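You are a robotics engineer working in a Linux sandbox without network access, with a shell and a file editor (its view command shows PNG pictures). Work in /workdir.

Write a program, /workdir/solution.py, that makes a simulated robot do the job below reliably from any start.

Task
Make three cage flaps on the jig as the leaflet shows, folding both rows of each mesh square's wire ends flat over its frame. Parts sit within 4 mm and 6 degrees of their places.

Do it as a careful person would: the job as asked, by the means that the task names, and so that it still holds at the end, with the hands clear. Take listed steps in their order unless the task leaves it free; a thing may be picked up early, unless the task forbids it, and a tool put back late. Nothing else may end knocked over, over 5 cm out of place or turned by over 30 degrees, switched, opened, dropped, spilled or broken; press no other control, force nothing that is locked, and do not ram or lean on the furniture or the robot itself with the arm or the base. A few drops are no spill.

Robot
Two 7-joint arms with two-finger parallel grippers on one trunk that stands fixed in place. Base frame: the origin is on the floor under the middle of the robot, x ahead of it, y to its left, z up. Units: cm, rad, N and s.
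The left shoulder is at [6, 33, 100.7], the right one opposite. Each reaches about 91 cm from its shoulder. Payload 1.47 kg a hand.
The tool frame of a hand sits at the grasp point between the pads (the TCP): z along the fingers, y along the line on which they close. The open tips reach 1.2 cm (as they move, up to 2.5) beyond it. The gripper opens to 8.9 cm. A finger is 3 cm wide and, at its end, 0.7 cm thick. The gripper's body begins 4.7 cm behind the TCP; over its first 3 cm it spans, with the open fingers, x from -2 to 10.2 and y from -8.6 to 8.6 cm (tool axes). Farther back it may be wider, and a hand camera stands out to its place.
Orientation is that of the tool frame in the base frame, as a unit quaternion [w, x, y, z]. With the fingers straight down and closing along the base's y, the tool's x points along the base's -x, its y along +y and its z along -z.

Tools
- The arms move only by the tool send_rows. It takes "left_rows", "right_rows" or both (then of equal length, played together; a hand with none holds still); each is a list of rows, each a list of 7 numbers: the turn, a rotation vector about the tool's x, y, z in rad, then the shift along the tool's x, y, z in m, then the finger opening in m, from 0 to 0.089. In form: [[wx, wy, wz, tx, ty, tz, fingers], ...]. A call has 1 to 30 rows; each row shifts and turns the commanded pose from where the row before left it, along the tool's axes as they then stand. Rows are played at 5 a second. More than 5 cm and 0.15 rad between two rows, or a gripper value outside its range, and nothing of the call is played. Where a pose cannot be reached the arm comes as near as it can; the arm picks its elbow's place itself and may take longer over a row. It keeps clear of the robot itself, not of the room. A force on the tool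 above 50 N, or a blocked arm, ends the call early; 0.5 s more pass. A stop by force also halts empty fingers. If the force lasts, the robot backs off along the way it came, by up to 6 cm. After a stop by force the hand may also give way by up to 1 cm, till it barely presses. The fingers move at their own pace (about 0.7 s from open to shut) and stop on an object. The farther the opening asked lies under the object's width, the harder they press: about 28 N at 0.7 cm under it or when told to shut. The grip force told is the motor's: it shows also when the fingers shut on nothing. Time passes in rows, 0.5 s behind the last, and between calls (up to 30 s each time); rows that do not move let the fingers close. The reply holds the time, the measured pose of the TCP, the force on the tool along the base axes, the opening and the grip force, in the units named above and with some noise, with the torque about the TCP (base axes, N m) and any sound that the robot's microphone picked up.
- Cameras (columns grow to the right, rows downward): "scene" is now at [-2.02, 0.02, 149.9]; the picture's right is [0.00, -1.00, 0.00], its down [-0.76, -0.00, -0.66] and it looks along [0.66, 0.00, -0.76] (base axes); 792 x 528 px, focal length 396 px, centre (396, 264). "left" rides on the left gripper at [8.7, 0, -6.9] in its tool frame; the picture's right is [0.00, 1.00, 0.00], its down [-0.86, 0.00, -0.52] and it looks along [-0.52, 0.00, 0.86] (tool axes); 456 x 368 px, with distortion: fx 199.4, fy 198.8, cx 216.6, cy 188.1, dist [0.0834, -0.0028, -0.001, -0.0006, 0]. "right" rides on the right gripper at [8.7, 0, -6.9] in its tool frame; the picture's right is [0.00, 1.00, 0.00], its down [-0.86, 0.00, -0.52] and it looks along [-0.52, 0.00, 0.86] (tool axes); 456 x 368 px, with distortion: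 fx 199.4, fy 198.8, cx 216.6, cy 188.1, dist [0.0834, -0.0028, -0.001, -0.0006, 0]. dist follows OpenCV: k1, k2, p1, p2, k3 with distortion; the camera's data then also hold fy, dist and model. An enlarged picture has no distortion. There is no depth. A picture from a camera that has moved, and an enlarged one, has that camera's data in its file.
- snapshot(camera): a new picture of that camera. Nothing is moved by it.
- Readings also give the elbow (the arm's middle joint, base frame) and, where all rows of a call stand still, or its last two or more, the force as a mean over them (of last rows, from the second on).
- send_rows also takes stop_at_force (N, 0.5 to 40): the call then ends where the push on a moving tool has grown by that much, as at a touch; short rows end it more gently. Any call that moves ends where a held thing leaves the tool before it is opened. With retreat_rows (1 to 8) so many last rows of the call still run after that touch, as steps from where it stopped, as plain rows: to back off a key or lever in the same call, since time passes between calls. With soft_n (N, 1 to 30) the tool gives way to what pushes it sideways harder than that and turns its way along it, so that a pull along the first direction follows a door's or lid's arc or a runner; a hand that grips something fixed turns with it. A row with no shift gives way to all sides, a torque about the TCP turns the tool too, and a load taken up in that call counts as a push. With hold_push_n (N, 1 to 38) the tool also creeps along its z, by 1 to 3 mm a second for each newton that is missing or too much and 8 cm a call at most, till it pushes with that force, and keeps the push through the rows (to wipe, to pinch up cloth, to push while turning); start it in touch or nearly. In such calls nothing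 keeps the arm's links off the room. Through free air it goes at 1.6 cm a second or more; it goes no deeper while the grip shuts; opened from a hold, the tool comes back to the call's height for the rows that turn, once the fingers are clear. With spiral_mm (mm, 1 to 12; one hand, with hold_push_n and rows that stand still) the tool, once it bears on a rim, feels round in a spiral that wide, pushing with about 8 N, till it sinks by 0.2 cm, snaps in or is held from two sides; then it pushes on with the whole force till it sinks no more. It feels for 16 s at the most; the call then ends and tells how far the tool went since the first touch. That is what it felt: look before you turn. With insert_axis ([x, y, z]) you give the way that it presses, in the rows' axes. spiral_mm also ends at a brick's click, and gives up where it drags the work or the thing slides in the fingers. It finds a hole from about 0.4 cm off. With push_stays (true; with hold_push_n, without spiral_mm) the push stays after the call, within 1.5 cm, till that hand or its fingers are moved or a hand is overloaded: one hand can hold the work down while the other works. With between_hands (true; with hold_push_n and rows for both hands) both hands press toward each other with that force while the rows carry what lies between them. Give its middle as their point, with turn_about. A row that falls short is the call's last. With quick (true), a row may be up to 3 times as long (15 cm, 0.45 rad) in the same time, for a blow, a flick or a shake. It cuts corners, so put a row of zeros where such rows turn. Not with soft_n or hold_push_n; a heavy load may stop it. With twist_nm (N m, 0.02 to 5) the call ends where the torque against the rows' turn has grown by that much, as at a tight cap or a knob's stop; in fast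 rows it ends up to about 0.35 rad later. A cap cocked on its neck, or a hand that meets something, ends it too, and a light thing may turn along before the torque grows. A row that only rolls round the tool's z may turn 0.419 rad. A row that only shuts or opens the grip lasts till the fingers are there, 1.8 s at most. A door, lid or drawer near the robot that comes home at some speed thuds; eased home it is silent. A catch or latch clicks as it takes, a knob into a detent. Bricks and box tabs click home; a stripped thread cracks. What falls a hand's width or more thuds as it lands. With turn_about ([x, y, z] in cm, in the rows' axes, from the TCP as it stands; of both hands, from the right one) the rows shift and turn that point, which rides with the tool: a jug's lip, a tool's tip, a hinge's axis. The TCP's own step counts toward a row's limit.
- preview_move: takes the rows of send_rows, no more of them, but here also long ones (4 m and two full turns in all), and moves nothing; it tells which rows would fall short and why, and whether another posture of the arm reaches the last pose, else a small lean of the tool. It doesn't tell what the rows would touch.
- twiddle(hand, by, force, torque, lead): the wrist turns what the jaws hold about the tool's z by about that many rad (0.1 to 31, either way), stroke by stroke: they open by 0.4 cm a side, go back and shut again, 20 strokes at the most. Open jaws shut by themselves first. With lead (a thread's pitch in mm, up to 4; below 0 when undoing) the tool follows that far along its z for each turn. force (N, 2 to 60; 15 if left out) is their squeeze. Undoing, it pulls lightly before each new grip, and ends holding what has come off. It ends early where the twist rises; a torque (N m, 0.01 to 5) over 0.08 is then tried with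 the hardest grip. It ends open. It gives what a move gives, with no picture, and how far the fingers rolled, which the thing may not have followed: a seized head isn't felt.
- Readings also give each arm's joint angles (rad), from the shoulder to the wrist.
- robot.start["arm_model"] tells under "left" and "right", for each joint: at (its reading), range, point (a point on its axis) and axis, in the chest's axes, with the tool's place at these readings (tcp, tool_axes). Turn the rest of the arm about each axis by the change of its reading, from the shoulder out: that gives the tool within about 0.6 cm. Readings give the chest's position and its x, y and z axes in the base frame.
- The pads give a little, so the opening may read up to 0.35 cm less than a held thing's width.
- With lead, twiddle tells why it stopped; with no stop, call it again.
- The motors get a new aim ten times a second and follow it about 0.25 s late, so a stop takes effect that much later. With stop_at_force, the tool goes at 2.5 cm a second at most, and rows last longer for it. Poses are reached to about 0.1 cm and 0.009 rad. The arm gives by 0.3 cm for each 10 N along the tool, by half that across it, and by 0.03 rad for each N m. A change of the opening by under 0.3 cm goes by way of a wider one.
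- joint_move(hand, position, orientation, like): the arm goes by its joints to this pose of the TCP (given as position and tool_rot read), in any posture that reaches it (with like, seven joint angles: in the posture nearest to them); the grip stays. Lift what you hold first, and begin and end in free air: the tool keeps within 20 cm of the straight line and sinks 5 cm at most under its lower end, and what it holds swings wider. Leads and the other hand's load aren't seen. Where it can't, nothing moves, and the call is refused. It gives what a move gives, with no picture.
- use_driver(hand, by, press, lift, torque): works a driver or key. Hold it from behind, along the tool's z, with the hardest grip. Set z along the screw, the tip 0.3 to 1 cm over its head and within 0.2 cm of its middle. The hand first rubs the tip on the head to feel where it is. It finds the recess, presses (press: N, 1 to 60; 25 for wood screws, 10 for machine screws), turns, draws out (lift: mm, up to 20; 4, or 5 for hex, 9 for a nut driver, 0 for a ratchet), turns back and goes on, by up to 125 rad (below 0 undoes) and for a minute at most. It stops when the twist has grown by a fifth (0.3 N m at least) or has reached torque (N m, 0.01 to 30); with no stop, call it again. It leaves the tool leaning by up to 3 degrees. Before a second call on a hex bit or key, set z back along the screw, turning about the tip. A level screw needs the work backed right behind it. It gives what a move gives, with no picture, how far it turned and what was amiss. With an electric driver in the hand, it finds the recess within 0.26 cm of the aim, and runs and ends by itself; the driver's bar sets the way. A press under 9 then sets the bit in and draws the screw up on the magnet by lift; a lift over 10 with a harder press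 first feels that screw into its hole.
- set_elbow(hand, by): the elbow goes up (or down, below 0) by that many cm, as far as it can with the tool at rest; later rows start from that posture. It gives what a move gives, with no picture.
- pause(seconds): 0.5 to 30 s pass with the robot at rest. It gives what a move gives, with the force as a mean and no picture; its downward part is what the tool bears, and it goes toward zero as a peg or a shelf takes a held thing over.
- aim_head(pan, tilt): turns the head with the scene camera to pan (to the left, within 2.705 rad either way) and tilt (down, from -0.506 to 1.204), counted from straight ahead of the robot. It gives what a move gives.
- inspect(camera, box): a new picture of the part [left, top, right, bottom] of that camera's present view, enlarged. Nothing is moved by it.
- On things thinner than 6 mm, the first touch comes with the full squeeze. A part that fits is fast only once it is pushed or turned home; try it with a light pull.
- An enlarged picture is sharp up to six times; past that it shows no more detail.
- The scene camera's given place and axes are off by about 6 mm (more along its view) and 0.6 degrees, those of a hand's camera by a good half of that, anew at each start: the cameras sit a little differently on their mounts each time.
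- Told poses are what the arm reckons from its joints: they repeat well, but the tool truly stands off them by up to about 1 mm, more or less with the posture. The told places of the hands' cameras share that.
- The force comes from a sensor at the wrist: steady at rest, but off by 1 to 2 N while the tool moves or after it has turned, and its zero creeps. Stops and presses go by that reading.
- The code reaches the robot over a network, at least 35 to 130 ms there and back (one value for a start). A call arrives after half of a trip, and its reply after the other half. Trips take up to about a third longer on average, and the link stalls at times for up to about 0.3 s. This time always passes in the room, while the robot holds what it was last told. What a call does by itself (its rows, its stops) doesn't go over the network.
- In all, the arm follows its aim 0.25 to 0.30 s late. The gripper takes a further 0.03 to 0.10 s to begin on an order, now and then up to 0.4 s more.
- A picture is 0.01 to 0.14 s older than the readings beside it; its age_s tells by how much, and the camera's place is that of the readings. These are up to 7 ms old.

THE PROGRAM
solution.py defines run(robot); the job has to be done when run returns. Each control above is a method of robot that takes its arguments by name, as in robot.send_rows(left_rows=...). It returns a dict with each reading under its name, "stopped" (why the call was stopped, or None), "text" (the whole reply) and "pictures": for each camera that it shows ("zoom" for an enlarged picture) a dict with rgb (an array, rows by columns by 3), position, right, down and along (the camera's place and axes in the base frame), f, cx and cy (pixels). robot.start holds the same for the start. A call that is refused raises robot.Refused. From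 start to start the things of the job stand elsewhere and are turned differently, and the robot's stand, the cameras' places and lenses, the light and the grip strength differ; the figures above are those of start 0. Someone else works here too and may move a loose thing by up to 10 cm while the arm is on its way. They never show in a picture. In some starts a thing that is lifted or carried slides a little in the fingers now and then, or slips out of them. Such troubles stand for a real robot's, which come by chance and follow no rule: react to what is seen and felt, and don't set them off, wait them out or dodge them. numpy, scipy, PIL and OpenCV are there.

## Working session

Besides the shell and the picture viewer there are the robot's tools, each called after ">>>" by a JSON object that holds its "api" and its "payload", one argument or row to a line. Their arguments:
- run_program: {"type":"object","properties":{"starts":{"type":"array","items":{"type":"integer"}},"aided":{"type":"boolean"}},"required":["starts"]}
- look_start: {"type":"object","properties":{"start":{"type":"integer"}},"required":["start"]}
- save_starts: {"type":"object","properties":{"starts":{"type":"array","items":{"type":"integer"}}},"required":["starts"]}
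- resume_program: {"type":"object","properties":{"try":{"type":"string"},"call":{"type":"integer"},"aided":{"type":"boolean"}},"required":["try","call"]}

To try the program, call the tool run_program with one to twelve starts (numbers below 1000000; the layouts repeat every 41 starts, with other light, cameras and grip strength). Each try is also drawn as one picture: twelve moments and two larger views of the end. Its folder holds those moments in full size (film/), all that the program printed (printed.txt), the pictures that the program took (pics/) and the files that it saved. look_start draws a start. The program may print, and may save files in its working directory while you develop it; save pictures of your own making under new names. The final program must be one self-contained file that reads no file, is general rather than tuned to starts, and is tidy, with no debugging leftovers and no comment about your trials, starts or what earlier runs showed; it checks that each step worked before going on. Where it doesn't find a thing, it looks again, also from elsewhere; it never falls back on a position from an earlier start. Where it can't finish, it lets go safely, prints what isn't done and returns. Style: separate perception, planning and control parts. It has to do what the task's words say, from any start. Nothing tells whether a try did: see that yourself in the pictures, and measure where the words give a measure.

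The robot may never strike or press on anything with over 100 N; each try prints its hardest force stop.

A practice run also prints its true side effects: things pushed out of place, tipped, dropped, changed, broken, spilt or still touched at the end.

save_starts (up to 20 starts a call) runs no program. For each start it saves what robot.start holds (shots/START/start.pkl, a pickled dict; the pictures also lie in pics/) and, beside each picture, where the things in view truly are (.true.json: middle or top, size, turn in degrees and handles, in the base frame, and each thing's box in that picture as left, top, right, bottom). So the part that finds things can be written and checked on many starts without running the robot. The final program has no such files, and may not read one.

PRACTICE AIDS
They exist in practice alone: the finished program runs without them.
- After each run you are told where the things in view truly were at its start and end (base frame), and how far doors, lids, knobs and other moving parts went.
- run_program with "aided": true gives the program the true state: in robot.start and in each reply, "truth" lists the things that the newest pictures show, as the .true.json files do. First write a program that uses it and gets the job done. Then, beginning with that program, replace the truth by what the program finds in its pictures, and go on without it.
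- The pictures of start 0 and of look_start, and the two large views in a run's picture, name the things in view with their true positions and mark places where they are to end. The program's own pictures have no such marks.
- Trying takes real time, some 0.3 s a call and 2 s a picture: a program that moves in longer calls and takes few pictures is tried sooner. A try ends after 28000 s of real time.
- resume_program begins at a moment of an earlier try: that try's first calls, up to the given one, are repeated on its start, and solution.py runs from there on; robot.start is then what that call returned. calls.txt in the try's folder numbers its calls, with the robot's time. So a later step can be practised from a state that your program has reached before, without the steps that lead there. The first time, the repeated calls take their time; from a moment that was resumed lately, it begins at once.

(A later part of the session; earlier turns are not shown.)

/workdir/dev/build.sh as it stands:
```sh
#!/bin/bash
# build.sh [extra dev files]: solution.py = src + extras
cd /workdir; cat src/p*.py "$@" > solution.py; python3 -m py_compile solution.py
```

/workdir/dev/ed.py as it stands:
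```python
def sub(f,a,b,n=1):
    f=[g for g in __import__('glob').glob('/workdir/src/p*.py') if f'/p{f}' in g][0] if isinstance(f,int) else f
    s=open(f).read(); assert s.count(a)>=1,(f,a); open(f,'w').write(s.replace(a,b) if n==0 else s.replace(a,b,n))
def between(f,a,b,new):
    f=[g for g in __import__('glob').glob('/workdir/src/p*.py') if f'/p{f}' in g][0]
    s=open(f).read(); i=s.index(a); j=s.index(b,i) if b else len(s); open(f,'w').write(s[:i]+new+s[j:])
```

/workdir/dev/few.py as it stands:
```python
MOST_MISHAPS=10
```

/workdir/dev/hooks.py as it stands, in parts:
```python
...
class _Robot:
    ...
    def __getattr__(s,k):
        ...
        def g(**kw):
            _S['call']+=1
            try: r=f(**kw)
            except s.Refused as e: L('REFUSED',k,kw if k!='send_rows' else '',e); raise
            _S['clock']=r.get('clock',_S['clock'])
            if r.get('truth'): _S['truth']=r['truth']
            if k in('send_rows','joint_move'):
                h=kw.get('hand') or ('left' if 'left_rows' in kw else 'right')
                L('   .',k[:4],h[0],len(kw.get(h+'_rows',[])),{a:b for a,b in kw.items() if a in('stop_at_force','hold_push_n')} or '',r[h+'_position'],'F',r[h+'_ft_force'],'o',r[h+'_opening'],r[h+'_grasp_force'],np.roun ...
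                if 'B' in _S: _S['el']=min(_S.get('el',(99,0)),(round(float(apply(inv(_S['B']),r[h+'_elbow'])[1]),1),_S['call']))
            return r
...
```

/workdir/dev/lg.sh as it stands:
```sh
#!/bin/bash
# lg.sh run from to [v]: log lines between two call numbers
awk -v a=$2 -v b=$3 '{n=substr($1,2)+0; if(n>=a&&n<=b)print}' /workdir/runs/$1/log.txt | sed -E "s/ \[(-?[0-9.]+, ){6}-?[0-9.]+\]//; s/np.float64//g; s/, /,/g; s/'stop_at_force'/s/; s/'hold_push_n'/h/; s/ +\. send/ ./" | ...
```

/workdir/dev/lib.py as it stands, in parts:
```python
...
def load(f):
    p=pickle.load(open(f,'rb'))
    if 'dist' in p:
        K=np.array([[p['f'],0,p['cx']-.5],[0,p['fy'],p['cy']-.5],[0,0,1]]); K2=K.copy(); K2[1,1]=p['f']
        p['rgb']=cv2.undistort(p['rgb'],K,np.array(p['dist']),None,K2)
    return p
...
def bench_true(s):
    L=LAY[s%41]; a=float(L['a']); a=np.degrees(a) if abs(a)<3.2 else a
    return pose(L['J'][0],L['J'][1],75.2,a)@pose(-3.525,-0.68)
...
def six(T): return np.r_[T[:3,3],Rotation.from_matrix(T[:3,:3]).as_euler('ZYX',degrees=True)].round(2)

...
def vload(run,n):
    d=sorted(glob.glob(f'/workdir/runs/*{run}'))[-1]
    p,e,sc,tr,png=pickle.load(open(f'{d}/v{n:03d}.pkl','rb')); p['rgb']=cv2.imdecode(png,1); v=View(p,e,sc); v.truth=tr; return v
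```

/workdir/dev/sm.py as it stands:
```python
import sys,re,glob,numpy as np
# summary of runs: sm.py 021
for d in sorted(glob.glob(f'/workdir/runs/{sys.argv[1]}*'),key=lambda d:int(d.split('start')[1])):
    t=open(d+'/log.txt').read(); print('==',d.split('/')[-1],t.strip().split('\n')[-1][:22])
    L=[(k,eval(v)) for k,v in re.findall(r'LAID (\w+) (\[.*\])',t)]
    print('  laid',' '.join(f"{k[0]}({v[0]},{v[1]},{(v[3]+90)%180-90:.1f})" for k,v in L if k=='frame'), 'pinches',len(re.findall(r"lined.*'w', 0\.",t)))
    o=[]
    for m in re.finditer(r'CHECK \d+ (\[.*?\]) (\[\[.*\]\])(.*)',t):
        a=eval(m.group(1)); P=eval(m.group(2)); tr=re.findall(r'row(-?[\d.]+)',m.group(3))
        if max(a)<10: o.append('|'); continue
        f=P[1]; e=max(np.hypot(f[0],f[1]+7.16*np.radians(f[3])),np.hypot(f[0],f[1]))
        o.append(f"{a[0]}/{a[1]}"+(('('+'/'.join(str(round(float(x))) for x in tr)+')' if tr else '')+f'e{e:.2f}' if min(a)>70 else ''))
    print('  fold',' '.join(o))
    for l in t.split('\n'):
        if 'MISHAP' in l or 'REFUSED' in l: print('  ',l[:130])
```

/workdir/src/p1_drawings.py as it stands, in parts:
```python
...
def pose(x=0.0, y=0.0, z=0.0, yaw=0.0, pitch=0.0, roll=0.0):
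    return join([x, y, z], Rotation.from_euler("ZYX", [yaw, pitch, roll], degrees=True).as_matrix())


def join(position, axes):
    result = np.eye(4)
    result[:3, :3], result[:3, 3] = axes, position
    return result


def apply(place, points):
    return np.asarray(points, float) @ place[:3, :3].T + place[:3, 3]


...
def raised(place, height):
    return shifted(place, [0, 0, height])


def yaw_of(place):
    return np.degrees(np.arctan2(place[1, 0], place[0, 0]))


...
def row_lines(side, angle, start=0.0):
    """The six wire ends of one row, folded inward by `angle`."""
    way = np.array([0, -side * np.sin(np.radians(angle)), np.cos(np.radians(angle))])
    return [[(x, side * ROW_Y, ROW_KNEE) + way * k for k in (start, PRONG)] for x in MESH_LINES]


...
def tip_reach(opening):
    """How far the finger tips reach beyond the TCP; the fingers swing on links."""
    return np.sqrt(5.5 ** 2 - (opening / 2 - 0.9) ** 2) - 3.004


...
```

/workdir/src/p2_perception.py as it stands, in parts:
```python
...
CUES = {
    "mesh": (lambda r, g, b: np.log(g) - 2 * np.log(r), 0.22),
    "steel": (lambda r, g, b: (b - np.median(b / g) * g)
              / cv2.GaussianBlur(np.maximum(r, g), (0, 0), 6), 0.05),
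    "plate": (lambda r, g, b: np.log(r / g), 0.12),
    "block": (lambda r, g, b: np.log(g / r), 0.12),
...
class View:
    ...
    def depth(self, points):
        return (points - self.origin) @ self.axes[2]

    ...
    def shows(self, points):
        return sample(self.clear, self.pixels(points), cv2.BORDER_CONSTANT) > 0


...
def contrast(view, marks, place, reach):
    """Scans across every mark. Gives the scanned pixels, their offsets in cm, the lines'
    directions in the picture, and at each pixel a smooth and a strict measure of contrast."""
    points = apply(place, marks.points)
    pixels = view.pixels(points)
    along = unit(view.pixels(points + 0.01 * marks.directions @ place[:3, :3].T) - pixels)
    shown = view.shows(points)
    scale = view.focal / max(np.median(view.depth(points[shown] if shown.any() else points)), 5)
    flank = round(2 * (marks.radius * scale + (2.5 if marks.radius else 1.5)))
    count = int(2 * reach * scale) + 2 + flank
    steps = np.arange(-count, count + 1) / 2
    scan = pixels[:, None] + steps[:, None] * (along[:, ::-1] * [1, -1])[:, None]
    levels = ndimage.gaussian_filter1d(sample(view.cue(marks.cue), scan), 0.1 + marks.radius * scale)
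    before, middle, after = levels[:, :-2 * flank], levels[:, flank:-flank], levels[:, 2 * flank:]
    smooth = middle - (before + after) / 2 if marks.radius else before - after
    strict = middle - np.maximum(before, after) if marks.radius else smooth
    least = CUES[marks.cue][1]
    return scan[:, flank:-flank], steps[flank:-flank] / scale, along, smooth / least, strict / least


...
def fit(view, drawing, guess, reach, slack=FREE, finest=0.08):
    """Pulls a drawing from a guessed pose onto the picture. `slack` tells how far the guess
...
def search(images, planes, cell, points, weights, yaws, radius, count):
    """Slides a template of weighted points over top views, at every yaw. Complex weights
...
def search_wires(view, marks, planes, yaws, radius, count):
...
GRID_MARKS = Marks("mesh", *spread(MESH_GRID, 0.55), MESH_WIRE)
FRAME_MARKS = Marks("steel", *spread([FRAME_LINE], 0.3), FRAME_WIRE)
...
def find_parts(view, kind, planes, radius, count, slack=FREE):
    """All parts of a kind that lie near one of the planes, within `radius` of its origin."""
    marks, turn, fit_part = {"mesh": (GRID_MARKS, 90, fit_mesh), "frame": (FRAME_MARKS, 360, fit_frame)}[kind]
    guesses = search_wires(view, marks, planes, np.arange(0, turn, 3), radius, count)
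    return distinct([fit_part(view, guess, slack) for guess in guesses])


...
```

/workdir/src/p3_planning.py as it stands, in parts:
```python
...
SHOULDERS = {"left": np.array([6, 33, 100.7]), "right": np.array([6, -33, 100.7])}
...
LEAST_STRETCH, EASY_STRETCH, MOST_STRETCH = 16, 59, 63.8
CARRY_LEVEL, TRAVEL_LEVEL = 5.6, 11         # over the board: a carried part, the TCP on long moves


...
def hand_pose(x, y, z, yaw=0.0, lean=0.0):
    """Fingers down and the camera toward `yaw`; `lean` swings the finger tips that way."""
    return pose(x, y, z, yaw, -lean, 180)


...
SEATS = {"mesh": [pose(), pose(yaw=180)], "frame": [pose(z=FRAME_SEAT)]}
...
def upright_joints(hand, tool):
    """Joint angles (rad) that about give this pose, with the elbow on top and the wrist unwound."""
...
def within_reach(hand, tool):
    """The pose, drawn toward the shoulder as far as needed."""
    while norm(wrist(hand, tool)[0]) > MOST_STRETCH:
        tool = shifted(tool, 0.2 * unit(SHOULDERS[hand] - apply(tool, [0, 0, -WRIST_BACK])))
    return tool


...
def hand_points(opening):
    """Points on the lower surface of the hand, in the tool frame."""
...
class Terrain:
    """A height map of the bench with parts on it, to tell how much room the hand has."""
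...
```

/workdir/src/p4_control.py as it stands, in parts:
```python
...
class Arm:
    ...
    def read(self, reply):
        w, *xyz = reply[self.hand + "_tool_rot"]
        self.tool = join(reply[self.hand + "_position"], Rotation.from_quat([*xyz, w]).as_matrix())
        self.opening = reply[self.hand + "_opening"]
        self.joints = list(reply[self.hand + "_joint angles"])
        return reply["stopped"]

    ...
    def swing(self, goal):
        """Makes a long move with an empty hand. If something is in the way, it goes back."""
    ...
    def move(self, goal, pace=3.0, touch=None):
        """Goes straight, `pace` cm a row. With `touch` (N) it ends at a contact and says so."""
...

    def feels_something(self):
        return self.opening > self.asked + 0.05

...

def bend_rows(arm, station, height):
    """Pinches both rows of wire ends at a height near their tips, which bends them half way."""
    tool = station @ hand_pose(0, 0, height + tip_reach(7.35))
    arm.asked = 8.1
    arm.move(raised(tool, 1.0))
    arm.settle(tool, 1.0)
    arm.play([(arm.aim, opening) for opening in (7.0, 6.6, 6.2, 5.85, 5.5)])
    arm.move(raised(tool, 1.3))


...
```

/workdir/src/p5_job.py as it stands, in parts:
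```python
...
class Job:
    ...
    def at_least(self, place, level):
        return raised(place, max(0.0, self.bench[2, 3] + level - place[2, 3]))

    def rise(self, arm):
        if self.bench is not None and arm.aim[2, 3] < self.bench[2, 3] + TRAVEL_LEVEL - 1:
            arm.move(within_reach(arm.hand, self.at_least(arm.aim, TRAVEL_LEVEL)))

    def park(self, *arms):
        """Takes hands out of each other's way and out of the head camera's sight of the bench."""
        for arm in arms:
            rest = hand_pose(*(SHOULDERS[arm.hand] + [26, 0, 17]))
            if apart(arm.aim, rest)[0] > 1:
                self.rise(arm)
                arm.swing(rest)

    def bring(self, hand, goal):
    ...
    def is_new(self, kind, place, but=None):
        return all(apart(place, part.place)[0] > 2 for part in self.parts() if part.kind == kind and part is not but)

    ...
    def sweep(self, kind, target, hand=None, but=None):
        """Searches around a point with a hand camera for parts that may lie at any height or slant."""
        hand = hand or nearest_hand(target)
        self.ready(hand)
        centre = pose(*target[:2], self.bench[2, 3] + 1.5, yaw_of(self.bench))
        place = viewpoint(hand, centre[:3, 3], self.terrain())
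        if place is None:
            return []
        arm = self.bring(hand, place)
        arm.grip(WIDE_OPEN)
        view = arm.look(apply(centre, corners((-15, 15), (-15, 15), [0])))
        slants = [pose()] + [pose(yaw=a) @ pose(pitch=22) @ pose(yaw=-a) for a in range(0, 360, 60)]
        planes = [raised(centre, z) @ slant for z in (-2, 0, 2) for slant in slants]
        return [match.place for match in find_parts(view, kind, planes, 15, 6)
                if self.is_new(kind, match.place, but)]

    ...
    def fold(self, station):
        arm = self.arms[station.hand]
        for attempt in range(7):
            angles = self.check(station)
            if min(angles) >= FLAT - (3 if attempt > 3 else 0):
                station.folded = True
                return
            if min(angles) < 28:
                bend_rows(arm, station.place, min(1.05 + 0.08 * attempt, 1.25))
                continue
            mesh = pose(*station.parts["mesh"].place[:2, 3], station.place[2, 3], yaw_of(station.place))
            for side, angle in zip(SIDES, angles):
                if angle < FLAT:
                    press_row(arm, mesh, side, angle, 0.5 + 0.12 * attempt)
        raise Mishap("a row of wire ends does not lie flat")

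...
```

```bash
cd /workdir; cat > dev/cases.py <<'E'
import re
def cases(pat):
    """(run, view no, kind, pose, tag)"""
    for d in sorted(glob.glob(f'/workdir/runs/{pat}')):
        run=d.split('/')[-1]; kind=None
        for l in open(d+'/log.txt'):
            m=re.search(r"plan \('\w+', '(\w+)'",l)
            if m: kind=m.group(1)
            m=re.search(r" spot (\d+) True (\[.*?\]) inhand (\[)?",l)
            if m: yield run,int(m.group(1)),kind,pose(*eval(m.group(2))),'held' if m.group(3) else 'spot'
            m=re.search(r"survey (\d+) (\[.*\])",l)
            if m:
                for k,p in eval(m.group(2)): yield run,int(m.group(1)),k,pose(*p),'survey'
E
cat > /tmp/t21.py <<'E'
exec(open('/workdir/dev/lib.py').read()); exec(open('/workdir/dev/cases.py').read())
import collections
R=collections.defaultdict(list)
for run,n,kind,T,tag in cases('02[24]*'):
    M=GRID_MARKS if kind=='mesh' else FRAME_MARKS
    if tag=='survey':
        best=None
        for k in (n,n-1,n-2):
            v=vload(run,k)
            if v.rgb.shape[1]<700 or v.shows(apply(T,M.points)).mean()<.9: continue
            g=search_wires(v,M,[T],np.arange(-6,7,3),3,1)
            if not g: continue
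            c=CUES[M.cue]; CUES[M.cue]=(c[0],c[1]*.5)
            m=fit(v,lambda a,b:[M],g[0],.5,(3,3,0,0,0,20)); CUES[M.cue]=c
            if best is None or v.focal<best[0].focal: best=(v,m.place)
        if not best: continue
        v,T=best
    else: v=vload(run,n)
    sh=v.shows(apply(T,M.points)); L=CUES[M.cue][1]
    c=contrast(v,M,T,0)[4][sh,2]*L; sc=v.focal/np.median(v.depth(apply(T,M.points)[sh]))
    T2=T@pose(.63,.63); sh=v.shows(apply(T2,M.points)); b=contrast(v,M,T2,0.08)[4][sh].max(1)*L
    R[(kind,tag)].append((np.percentile(c,30),sc,np.percentile(b,80),run[9:],n))
for k,v in R.items():
    a=np.array([x[:3] for x in v]); print(k,len(v),'c30',np.percentile(a[:,0],[0,5,50]).round(3),'scale',np.percentile(a[:,1],[0,50,100]).round(1),'bg80',np.percentile(a[:,2],[50,95,100]).round(3))
    print('   ',[(round(float(x[0]),3),round(float(x[1])),x[3],x[4]) for x in sorted(v)[:6]])
E
python3 /tmp/t21.py
```

```text
('mesh', 'survey') 63 c30 [0.07  0.169 0.37 ] scale [12.  14.8 16.8] bg80 [-0.017 -0.005 -0.001]
    [(0.07, 14, '19', 10), (0.137, 15, '22', 10), (0.155, 14, '22', 10), (0.167, 15, '22', 10), (0.183, 13, '19', 10), (0.184, 13, '25', 54)]
('frame', 'survey') 65 c30 [0.073 0.097 0.122] scale [10.6 13.9 15.2] bg80 [0.002 0.006 0.01 ]
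    [(0.073, 13, '22', 10), (0.076, 13, '22', 10), (0.096, 14, '20', 10), (0.097, 14, '22', 10), (0.098, 14, '20', 10), (0.105, 14, '19', 10)]
('mesh', 'spot') 180 c30 [0.445 0.577 0.852] scale [22.5 29.3 33. ] bg80 [0.007 0.017 0.031]
    [(0.445, 27, '21', 28), (0.459, 27, '20', 24), (0.529, 27, '20', 20), (0.55, 28, '21', 24), (0.561, 28, '10', 30), (0.563, 29, '25', 49)]
('mesh', 'held') 177 c30 [0.314 0.508 0.767] scale [24.3 29.4 35.5] bg80 [0.016 0.048 0.09 ]
    [(0.314, 26, '18', 27), (0.319, 27, '11', 20), (0.391, 28, '20', 23), (0.403, 27, '52', 20), (0.411, 29, '21', 27), (0.42, 26, '21', 25)]
('frame', 'spot') 171 c30 [0.097 0.12  0.16 ] scale [17.6 20.6 28.8] bg80 [0.005 0.011 0.014]
    [(0.097, 19, '15', 38), (0.101, 19, '21', 36), (0.103, 18, '20', 38), (0.107, 20, '20', 37), (0.108, 19, '13', 40), (0.109, 19, '17', 38)]
('frame', 'held') 183 c30 [0.099 0.118 0.157] scale [19.  28.9 39.3] bg80 [0.007 0.022 0.032]
    [(0.099, 21, '12', 33), (0.104, 21, '15', 39), (0.106, 22, '18', 33), (0.106, 20, '20', 39), (0.107, 29, '11', 41), (0.109, 30, '48', 41)]
```

```bash
cd /workdir; W=170 bash dev/lg.sh 024_start52 226 268; python3 - <<'E'
exec(open('/workdir/dev/ed.py').read())
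sub(2,'''    least = CUES[marks.cue][1]
''','''    least = CUES[marks.cue][1] * min(1, marks.radius * scale / 2 or 1)      # a far wire shows faintly
''')
E
cat > /tmp/t22.py <<'E'
exec(open('/workdir/dev/lib.py').read())
B=bench_true(25)
slants = [pose()] + [pose(yaw=a) @ pose(pitch=22) @ pose(yaw=-a) for a in range(0, 360, 60)]
for n,(x,y) in zip(range(32,44),itertools.product((-3, 13), (30, -30, 10, -10, 48, -42))):
    v=vload('024_start25',n)
    centre=pose(*apply(B,[x,y,0])[:2],75.2+1.5)
    planes = [raised(centre, z) @ slant for z in (-2, 0, 2) for slant in slants]
    print(n,x,y,'scale %.1f'%(v.focal/v.depth(centre[:3,3])))
    for kind in SEATS:
        for m in find_parts(v,kind,planes,15,6): print('    ',kind,six(m.place),m.found,m.seen)
E
python3 /tmp/t22.py
```

```text
[226 253]  spot 56 True [44.16,-47.7,79.28,-45.08,-0.04,-0.29] inhand [0.0,3.35,-1.35,-0.11,-0.18,28.61] 
[227 255] . r 7 {s: 2.5} [42.58,-49.31,81.04] F [0.0,-0.1,0.1] o 0.09 23.7 
[228 256] . r 2  [42.56,-49.31,81.05] F [-0.1,-0.3,0.4] o 0.79 0.1 
[229 257] . r 4  [42.59,-49.35,83.24] F [-0.1,-0.2,-0.2] o 0.79 0.1 
[230 259] . r 2  [42.58,-49.35,83.23] F [-0.1,-0.3,-0.1] o 8.89 0.0 
[231 260] . r 2  [42.6,-49.33,86.18] F [0.0,-0.2,-0.3] o 8.89 0.1 
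[232 261]    . join r 0  [44.48,-46.77,86.34] F [0.0,1.3,-0.7] o 8.89 0.1 
[233 262] . r 3  [44.43,-46.79,82.5] F [-0.3,0.9,-0.7] o 8.89 0.1 
[235 263]  watch 57 [44.25,-47.67,78.26,-45.02,0.03,0.1]
[235 263]  spot 57 True [44.24,-47.67,78.26,-44.79,-0.13,0.32] inhand  
[235 263] LAID mesh [-0.0,-0.0,0.0,0.23,-0.16,0.22]
[236 264] . r 1  [44.42,-46.79,82.52] F [-0.3,1.1,-0.7] o 8.89 0.0 
[238 265]  watch 58 [44.24,-47.66,78.25,-45.05,0.05,0.07]
[238 265] CHECK 58 [3,33] [[0.15,0.01,0.32,-0.58,-0.21,0.32],[0.02,0.0,0.03,0.25,-0.26,0.1]] 
[239 266] . r 2  [44.22,-47.64,82.09] F [-0.1,1.1,-0.7] o 8.07 0.1 
[240 268] . r 2  [44.24,-47.61,81.03] F [-0.3,1.0,-0.6] o 8.07 0.0 
[241 270] . r 5  [44.58,-47.4,81.37] F [-0.2,1.3,0.5] o 5.72 0.0 stopped in row 5 (right hand): the held thing left the tool; the commanded pose is now the measured one
[242 271] . r 2  [44.14,-47.74,82.36] F [-0.2,1.0,-0.8] o 5.52 0.1 
[243 272] . r 2  [44.42,-46.81,82.49] F [-0.4,0.8,-0.7] o 5.52 0.1 
[244 274] . r 2  [44.43,-46.81,82.49] F [-0.1,0.9,-0.8] o 8.89 0.1 
[246 275]  watch 59 [44.18,-47.72,78.24,-45.07,0.07,0.1]
[246 275] CHECK 59 [24,60] [[0.12,-0.15,0.33,-0.04,-0.25,0.35],[0.03,-0.11,0.03,-0.0,-0.24,0.14]] 
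[247 276] . r 2  [44.13,-47.82,82.15] F [-0.3,1.1,-0.5] o 8.07 0.0 
[248 277] . r 2  [44.09,-47.81,81.09] F [-0.4,1.0,-0.7] o 8.07 0.1 
[249 279] . r 5  [44.52,-47.48,81.41] F [-0.2,1.3,-0.7] o 5.76 0.2 stopped in row 5 (right hand): the held thing left the tool; the commanded pose is now the measured one
[250 280] . r 2  [44.14,-47.82,82.39] F [0.1,1.0,-0.7] o 5.48 0.1 
[251 281] . r 2  [44.33,-46.85,82.41] F [-0.4,1.0,-0.8] o 5.48 0.2 
[252 283] . r 2  [44.32,-46.86,82.42] F [-0.1,0.9,-0.9] o 8.89 0.2 
[254 284]  watch 60 [44.16,-47.76,78.25,-45.07,0.07,0.13]
[254 284] CHECK 60 [27,60] [[0.13,-0.16,0.33,0.22,-0.26,0.27],[0.06,-0.11,0.02,-0.0,-0.24,0.1]] 
[255 285] . r 2  [44.08,-47.8,82.16] F [-0.3,1.0,-0.9] o 8.07 0.0 
[256 286] . r 2  [44.09,-47.82,81.09] F [-0.2,0.8,-0.7] o 8.03 0.0 
[257 287] . r 2  [44.17,-47.72,81.21] F [-0.2,1.0,-0.9] o 8.03 0.0 
[258 289] . r 5  [44.42,-47.56,81.41] F [3.6,4.9,0.7] o 5.61 3.2 
[259 290] . r 2  [44.06,-47.8,82.18] F [-0.4,0.9,-0.6] o 5.48 0.2 stopped in row 2 (right hand): the held thing left the tool; the commanded pose is now the measured one
[260 291] . r 1  [44.24,-47.76,82.49] F [-0.1,1.0,-0.7] o 5.48 0.0 
[261 292] . r 2  [44.37,-46.84,82.49] F [-0.2,0.9,-0.7] o 5.48 0.1 
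[262 293] . r 2  [44.43,-46.78,82.47] F [-0.2,1.0,-0.8] o 8.89 0.1 
[264 294]  watch 61 [44.17,-47.76,78.23,-45.05,0.06,0.15]
[264 294] CHECK 61 [27,60] [[0.11,-0.16,0.33,0.3,-0.24,0.29],[0.06,-0.1,0.02,-0.07,-0.29,0.04]] 
[265 295] . r 2  [44.24,-47.74,82.19] F [-0.2,1.1,-0.7] o 8.07 0.1 
[266 296] . r 2  [44.19,-47.72,81.25] F [0.0,1.1,-0.8] o 8.07 0.0 
[267 298] . r 5  [44.45,-47.54,81.4] F [3.2,5.4,1.1] o 5.57 3.0 
[268 299] . r 2  [44.17,-47.76,82.5] F [-0.2,0.9,-0.8] o 5.43 0.0 
32 -3 30 scale 11.5
     mesh [57.69 22.25 75.2  82.82 -0.78  0.69] 162 180
     mesh [ 73.17  22.7   75.21 131.07  -0.27  -0.5 ] 154 177
     frame [72.   31.95 77.33 -0.31  0.18  0.3 ] 99 99
33 -3 -30 scale 12.6
     mesh [ 62.76 -36.83  75.15   3.55  -0.44   0.51] 166 180
     frame [ 71.88 -31.09  77.22  -0.33   0.2   -0.11] 83 83
     frame [ 71.82 -42.71  77.22  -0.24  -0.24   0.13] 80 80
34 -3 10 scale 9.8
35 -3 -10 scale 10.4
36 -3 48 scale 11.2
     frame [71.85 31.97 77.18 -0.49  0.27  0.04] 105 105
37 -3 -42 scale 10.8
     mesh [ 62.82 -36.93  75.19   3.52   0.04   0.12] 176 180
     frame [ 71.88 -42.76  77.25  -0.3    0.24   0.07] 110 110
38 13 30 scale 11.7
     mesh [ 73.29  22.81  75.2  130.93  -0.57   0.25] 163 180
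     frame [72.05 32.06 77.26 -0.46 -0.13  0.57] 152 152
39 13 -30 scale 12.7
     mesh [ 62.83 -36.77  75.09   3.66   0.54  -0.27] 85 91
     frame [ 71.93 -31.02  77.21  -0.4    0.04   0.15] 152 152
     frame [ 71.86 -42.65  77.18  -0.34  -0.17   0.02] 139 139
40 13 10 scale 10.1
41 13 -10 scale 10.7
42 13 48 scale 11.4
     frame [71.91 32.09 77.18 -0.35 -0.09 -0.03] 126 126
43 13 -42 scale 11.1
     frame [ 71.96 -42.69  77.22  -0.44  -0.22   0.21] 151 152
     frame [ 72.19 -33.24  82.01  -7.69 -14.01  45.33] 44 54
```

```bash
cd /workdir; cat > dev/fk.py <<'E'
import re
AM=pickle.load(open('/workdir/shots/11/start.pkl','rb'))['arm_model']
def fk(hand,q):
    m=AM[hand]; T=np.eye(4)
    for a,p,d in zip(m['axis'],m['point'],np.subtract(q,m['at'])):
        R=Rotation.from_rotvec(np.multiply(a,d)).as_matrix(); T=T@join(p-R@p,R)
    return raised(T@join(m['tcp'],np.transpose(m['tool_axes'])),100.7)
def swings(pat):
    for d in sorted(glob.glob(f'/workdir/runs/{pat}')):
        last={}
        for l in open(d+'/log.txt'):
            m=re.match(r'\[(\d+) \d+\]\s+\. (join|send) (\w).*(\[(-?[0-9.]+, ){6}-?[0-9.]+\])',l)
            if not m: continue
            h={'l':'left','r':'right'}[m.group(3)]; q=np.array(eval(m.group(4)))
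            if m.group(2)=='join' and h in last: yield d.split('/')[-1],int(m.group(1)),h,last[h],q
            last[h]=q
E
cat > /tmp/t23.py <<'E'
exec(open('/workdir/dev/lib.py').read()); exec(open('/workdir/dev/fk.py').read())
out=[]; TT={}
for run,c,h,a,b in swings(sys.argv[1]):
    s=int(run.split('start')[1])
    if run not in TT:
        B=pose(*eval(re.search(r'bench (\[.*?\])',open(f'/workdir/runs/{run}/log.txt').read()).group(1))); TT[run]=Terrain(B,[],0)
    T=[fk(h,a+k*(b-a)) for k in np.linspace(0,1,15)]
    room=min(TT[run].room(t,8.9,roomy=True) for t in T); sink=min(T[0][2,3],T[-1][2,3])-min(t[2,3] for t in T)
    wall=min(apply(TT[run].to_bench@t,hand_points(8.9))[:,1].min() for t in T)
    out.append((round(float(room),1),round(float(sink),1),round(float(wall)),s,c,h[0],a.tolist(),b.tolist()))
print(len(out))
for o in sorted(out)[:14]: print(*o)
print()
for o in sorted(out,key=lambda o:o[2])[:3]: print(*o)
E
python3 /tmp/t23.py '024*'; cat > /tmp/t24.py <<'E'
exec(open('/workdir/dev/lib.py').read()); exec(open('/workdir/dev/fk.py').read())
o=[]
for s in range(28):
    st=pickle.load(open(f'/workdir/shots/{s}/start.pkl','rb')); B=bench_true(s); h='right'
    a=np.array(st[h+'_joint angles']); b=np.array(upright_joints(h,hand_pose(*(SHOULDERS[h]+[26,0,17]))))
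    w=[apply(inv(B)@fk(h,a+k*(b-a)),hand_points(8.9))[:,1].min() for k in np.linspace(0,1,20)]
    o.append((round(float(min(w)),1),round(float(w[0]),1),s,st['right_position'],st['left_position']))
for x in sorted(o)[:6]: print(*x)
print(min(min(x[3][2],x[4][2]) for x in o))
E
python3 /tmp/t24.py; for s in 11 52 48; do python3 -c "
import json;print(json.load(open('/workdir/runs/024_start$s/pics/000_right.json'))['position'])"; done
```

```text
326
-0.9 3.4 -24 11 204 r [1.8, 0.4, -2.1, 2.7, -2.1, 0.0, 2.7] [-0.1, -0.0, -0.3, 2.4, -0.0, 0.8, 0.4]
-0.6 3.0 -24 52 198 r [1.8, 0.4, -2.1, 2.7, -2.1, 0.0, 2.7] [-0.0, -0.0, -0.4, 2.4, -0.0, 0.8, 0.4]
0.3 3.1 -25 48 201 r [1.8, 0.4, -2.2, 2.7, -2.1, 0.0, 2.6] [-0.0, -0.0, -0.4, 2.4, -0.0, 0.8, 0.4]
0.8 0.0 6 23 14 l [0.1, 0.2, -0.1, 2.3, -0.1, 0.2, 0.1] [0.3, 0.7, 0.0, 1.5, -0.0, 1.0, 0.3]
1.6 0.0 -24 20 228 r [0.2, 0.6, 0.0, 1.5, -0.0, 1.0, 0.3] [0.4, 0.8, 0.0, 1.3, -0.0, 1.1, 0.4]
1.6 0.0 -18 20 288 r [0.4, 0.8, 0.0, 1.3, -0.0, 1.1, 0.5] [0.3, 0.6, 0.0, 1.5, -0.0, 1.0, 0.3]
1.6 0.0 -6 18 281 l [0.2, 0.6, 0.0, 1.5, -0.0, 1.0, 0.3] [0.4, 0.8, 0.0, 1.3, -0.0, 1.1, 0.4]
2.0 0.0 -36 20 67 r [0.0, -0.6, -0.0, 2.0, -0.0, 1.8, 0.0] [0.4, 0.8, 0.0, 1.3, -0.0, 1.1, 0.4]
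2.0 0.0 -36 20 72 r [0.4, 0.8, 0.0, 1.3, -0.0, 1.1, 0.4] [0.0, -0.6, -0.0, 2.0, -0.0, 1.8, 0.0]
2.0 0.0 -36 20 256 r [0.4, 0.8, 0.0, 1.3, -0.0, 1.1, 0.4] [0.0, -0.6, 0.0, 2.0, -0.0, 1.8, 0.0]
2.0 0.0 -36 20 283 r [0.0, -0.6, 0.0, 2.0, -0.0, 1.8, 0.0] [0.4, 0.8, 0.0, 1.3, -0.0, 1.1, 0.5]
2.0 0.0 -6 18 231 l [0.0, -0.6, -0.0, 2.0, -0.0, 1.8, 0.0] [0.4, 0.8, 0.0, 1.3, -0.0, 1.1, 0.5]
2.5 0.0 -37 25 264 r [0.2, 0.6, 0.0, 1.6, -0.0, 1.0, 0.3] [0.0, 0.8, 0.0, 1.3, -0.0, 1.1, 0.0]
2.5 0.0 -20 17 25 r [0.9, 1.0, -0.2, 1.0, -0.2, 0.9, 1.0] [0.2, 0.6, 0.0, 1.6, 0.0, 1.0, 0.2]

17.1 0.0 -52 25 64 r [0.0, -0.6, -0.0, 2.0, -0.0, 1.8, 0.0] [-0.2, -0.0, -0.1, 2.3, 0.0, 0.4, -0.0]
17.1 0.0 -52 25 68 r [-0.2, -0.0, -0.1, 2.3, 0.0, 0.4, -0.0] [-0.0, -0.6, 0.0, 2.0, 0.0, 1.8, -0.0]
17.1 0.0 -52 25 143 r [0.0, -0.6, -0.0, 2.0, -0.0, 1.8, 0.0] [-0.2, -0.0, -0.1, 2.3, 0.0, 0.4, -0.0]
-56.4 -56.4 7 [18.74, -71.04, 109.63] [44.72, 43.01, 105.91]
-52.5 -52.5 9 [26.73, -53.83, 104.81] [45.07, 66.73, 100.8]
-46.6 -26.8 18 [44.33, -13.16, 101.26] [45.27, 28.31, 100.04]
-46.6 -21.1 12 [45.67, -7.51, 103.57] [38.71, 25.36, 110.19]
-46.6 -18.1 0 [38.92, -4.41, 109.06] [28.75, 65.97, 107.75]
-46.6 -17.8 26 [38.95, -4.25, 105.58] [43.87, 33.34, 99.66]
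99.45
[23.82, -47.79, 107.72]
[10.18, -70.92, 109.11]
[9.93, -70.96, 107.74]
```

```bash
cd /workdir; python3 - <<'E'
exec(open('/workdir/dev/ed.py').read())
sub(3,'''CARRY_LEVEL, TRAVEL_LEVEL = 5.6, 11         # over the board: a carried part, the TCP on long moves
''','''CARRY_LEVEL = 5.6                           # of a carried part, over the board
TRAVEL_LEVEL, HIGH_LEVEL = 11, 23           # of the TCP on long moves; higher for a twisted arm
''')
between(5,'    def rise(self, arm):','    def park(','''    def rise(self, arm):
        """Lifts a hand to a level at which it can swing, and gives that level.
        A twisted arm dips as it unwinds, so it goes higher."""
        if self.bench is not None and arm.aim[2, 3] < self.bench[2, 3] + TRAVEL_LEVEL - 1:
            arm.move(within_reach(arm.hand, self.at_least(arm.aim, TRAVEL_LEVEL)))
        if self.bench is None or not arm.is_twisted():
            return TRAVEL_LEVEL
        arm.move(within_reach(arm.hand, self.at_least(hand_pose(*arm.aim[:3, 3], yaw_of(arm.aim)), HIGH_LEVEL)))
        return HIGH_LEVEL

''')
sub(5,'''            self.rise(arm)
            arm.swing(within_reach(hand, self.at_least(goal, TRAVEL_LEVEL)))
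''','''            level = self.rise(arm)
            arm.swing(within_reach(hand, self.at_least(goal, level)))
''')
sub(4,'''    def feels_something(self):
''','''    def is_twisted(self):
        return max(abs(self.joints[2]), abs(self.joints[4])) > 0.8

    def feels_something(self):
''')
sub(5,'''                bend_rows(arm, station.place, min(1.05 + 0.08 * attempt, 1.25))
''','''                bend_rows(arm, station.place, min(angles), (0.25, 0.17, 0.1, 0.33)[attempt % 4])
''')
sub(4,'''def bend_rows(arm, station, height):
    """Pinches both rows of wire ends at a height near their tips, which bends them half way."""
    tool = station @ hand_pose(0, 0, height + tip_reach(7.35))
''','''def bend_rows(arm, station, angle, bite):
    """Pinches both rows of wire ends, `bite` under the tips of the steeper one. That bends them half way."""
    tool = station @ hand_pose(0, 0, row_lines(1, angle)[0][1][2] - bite + tip_reach(7.35))
''')
sub(5,'''                if self.is_new(kind, match.place, but)]''','''                if match.found >= 70 and self.is_new(kind, match.place, but)]''')
sub('/workdir/dev/hooks.py',"np.round(r[h+'_joint angles'],1)","np.round(r[h+'_joint angles'],3)")
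sub('/workdir/dev/sm.py',"[-1][:22]","[-1][:64]")
sub('/tmp/t23.py',"a.tolist(),b.tolist()","a.round(1).tolist(),b.round(1).tolist()")
E
cp /tmp/t23.py dev/swings.py; bash dev/build.sh dev/hooks.py dev/few.py
```

```text
(no output)
```

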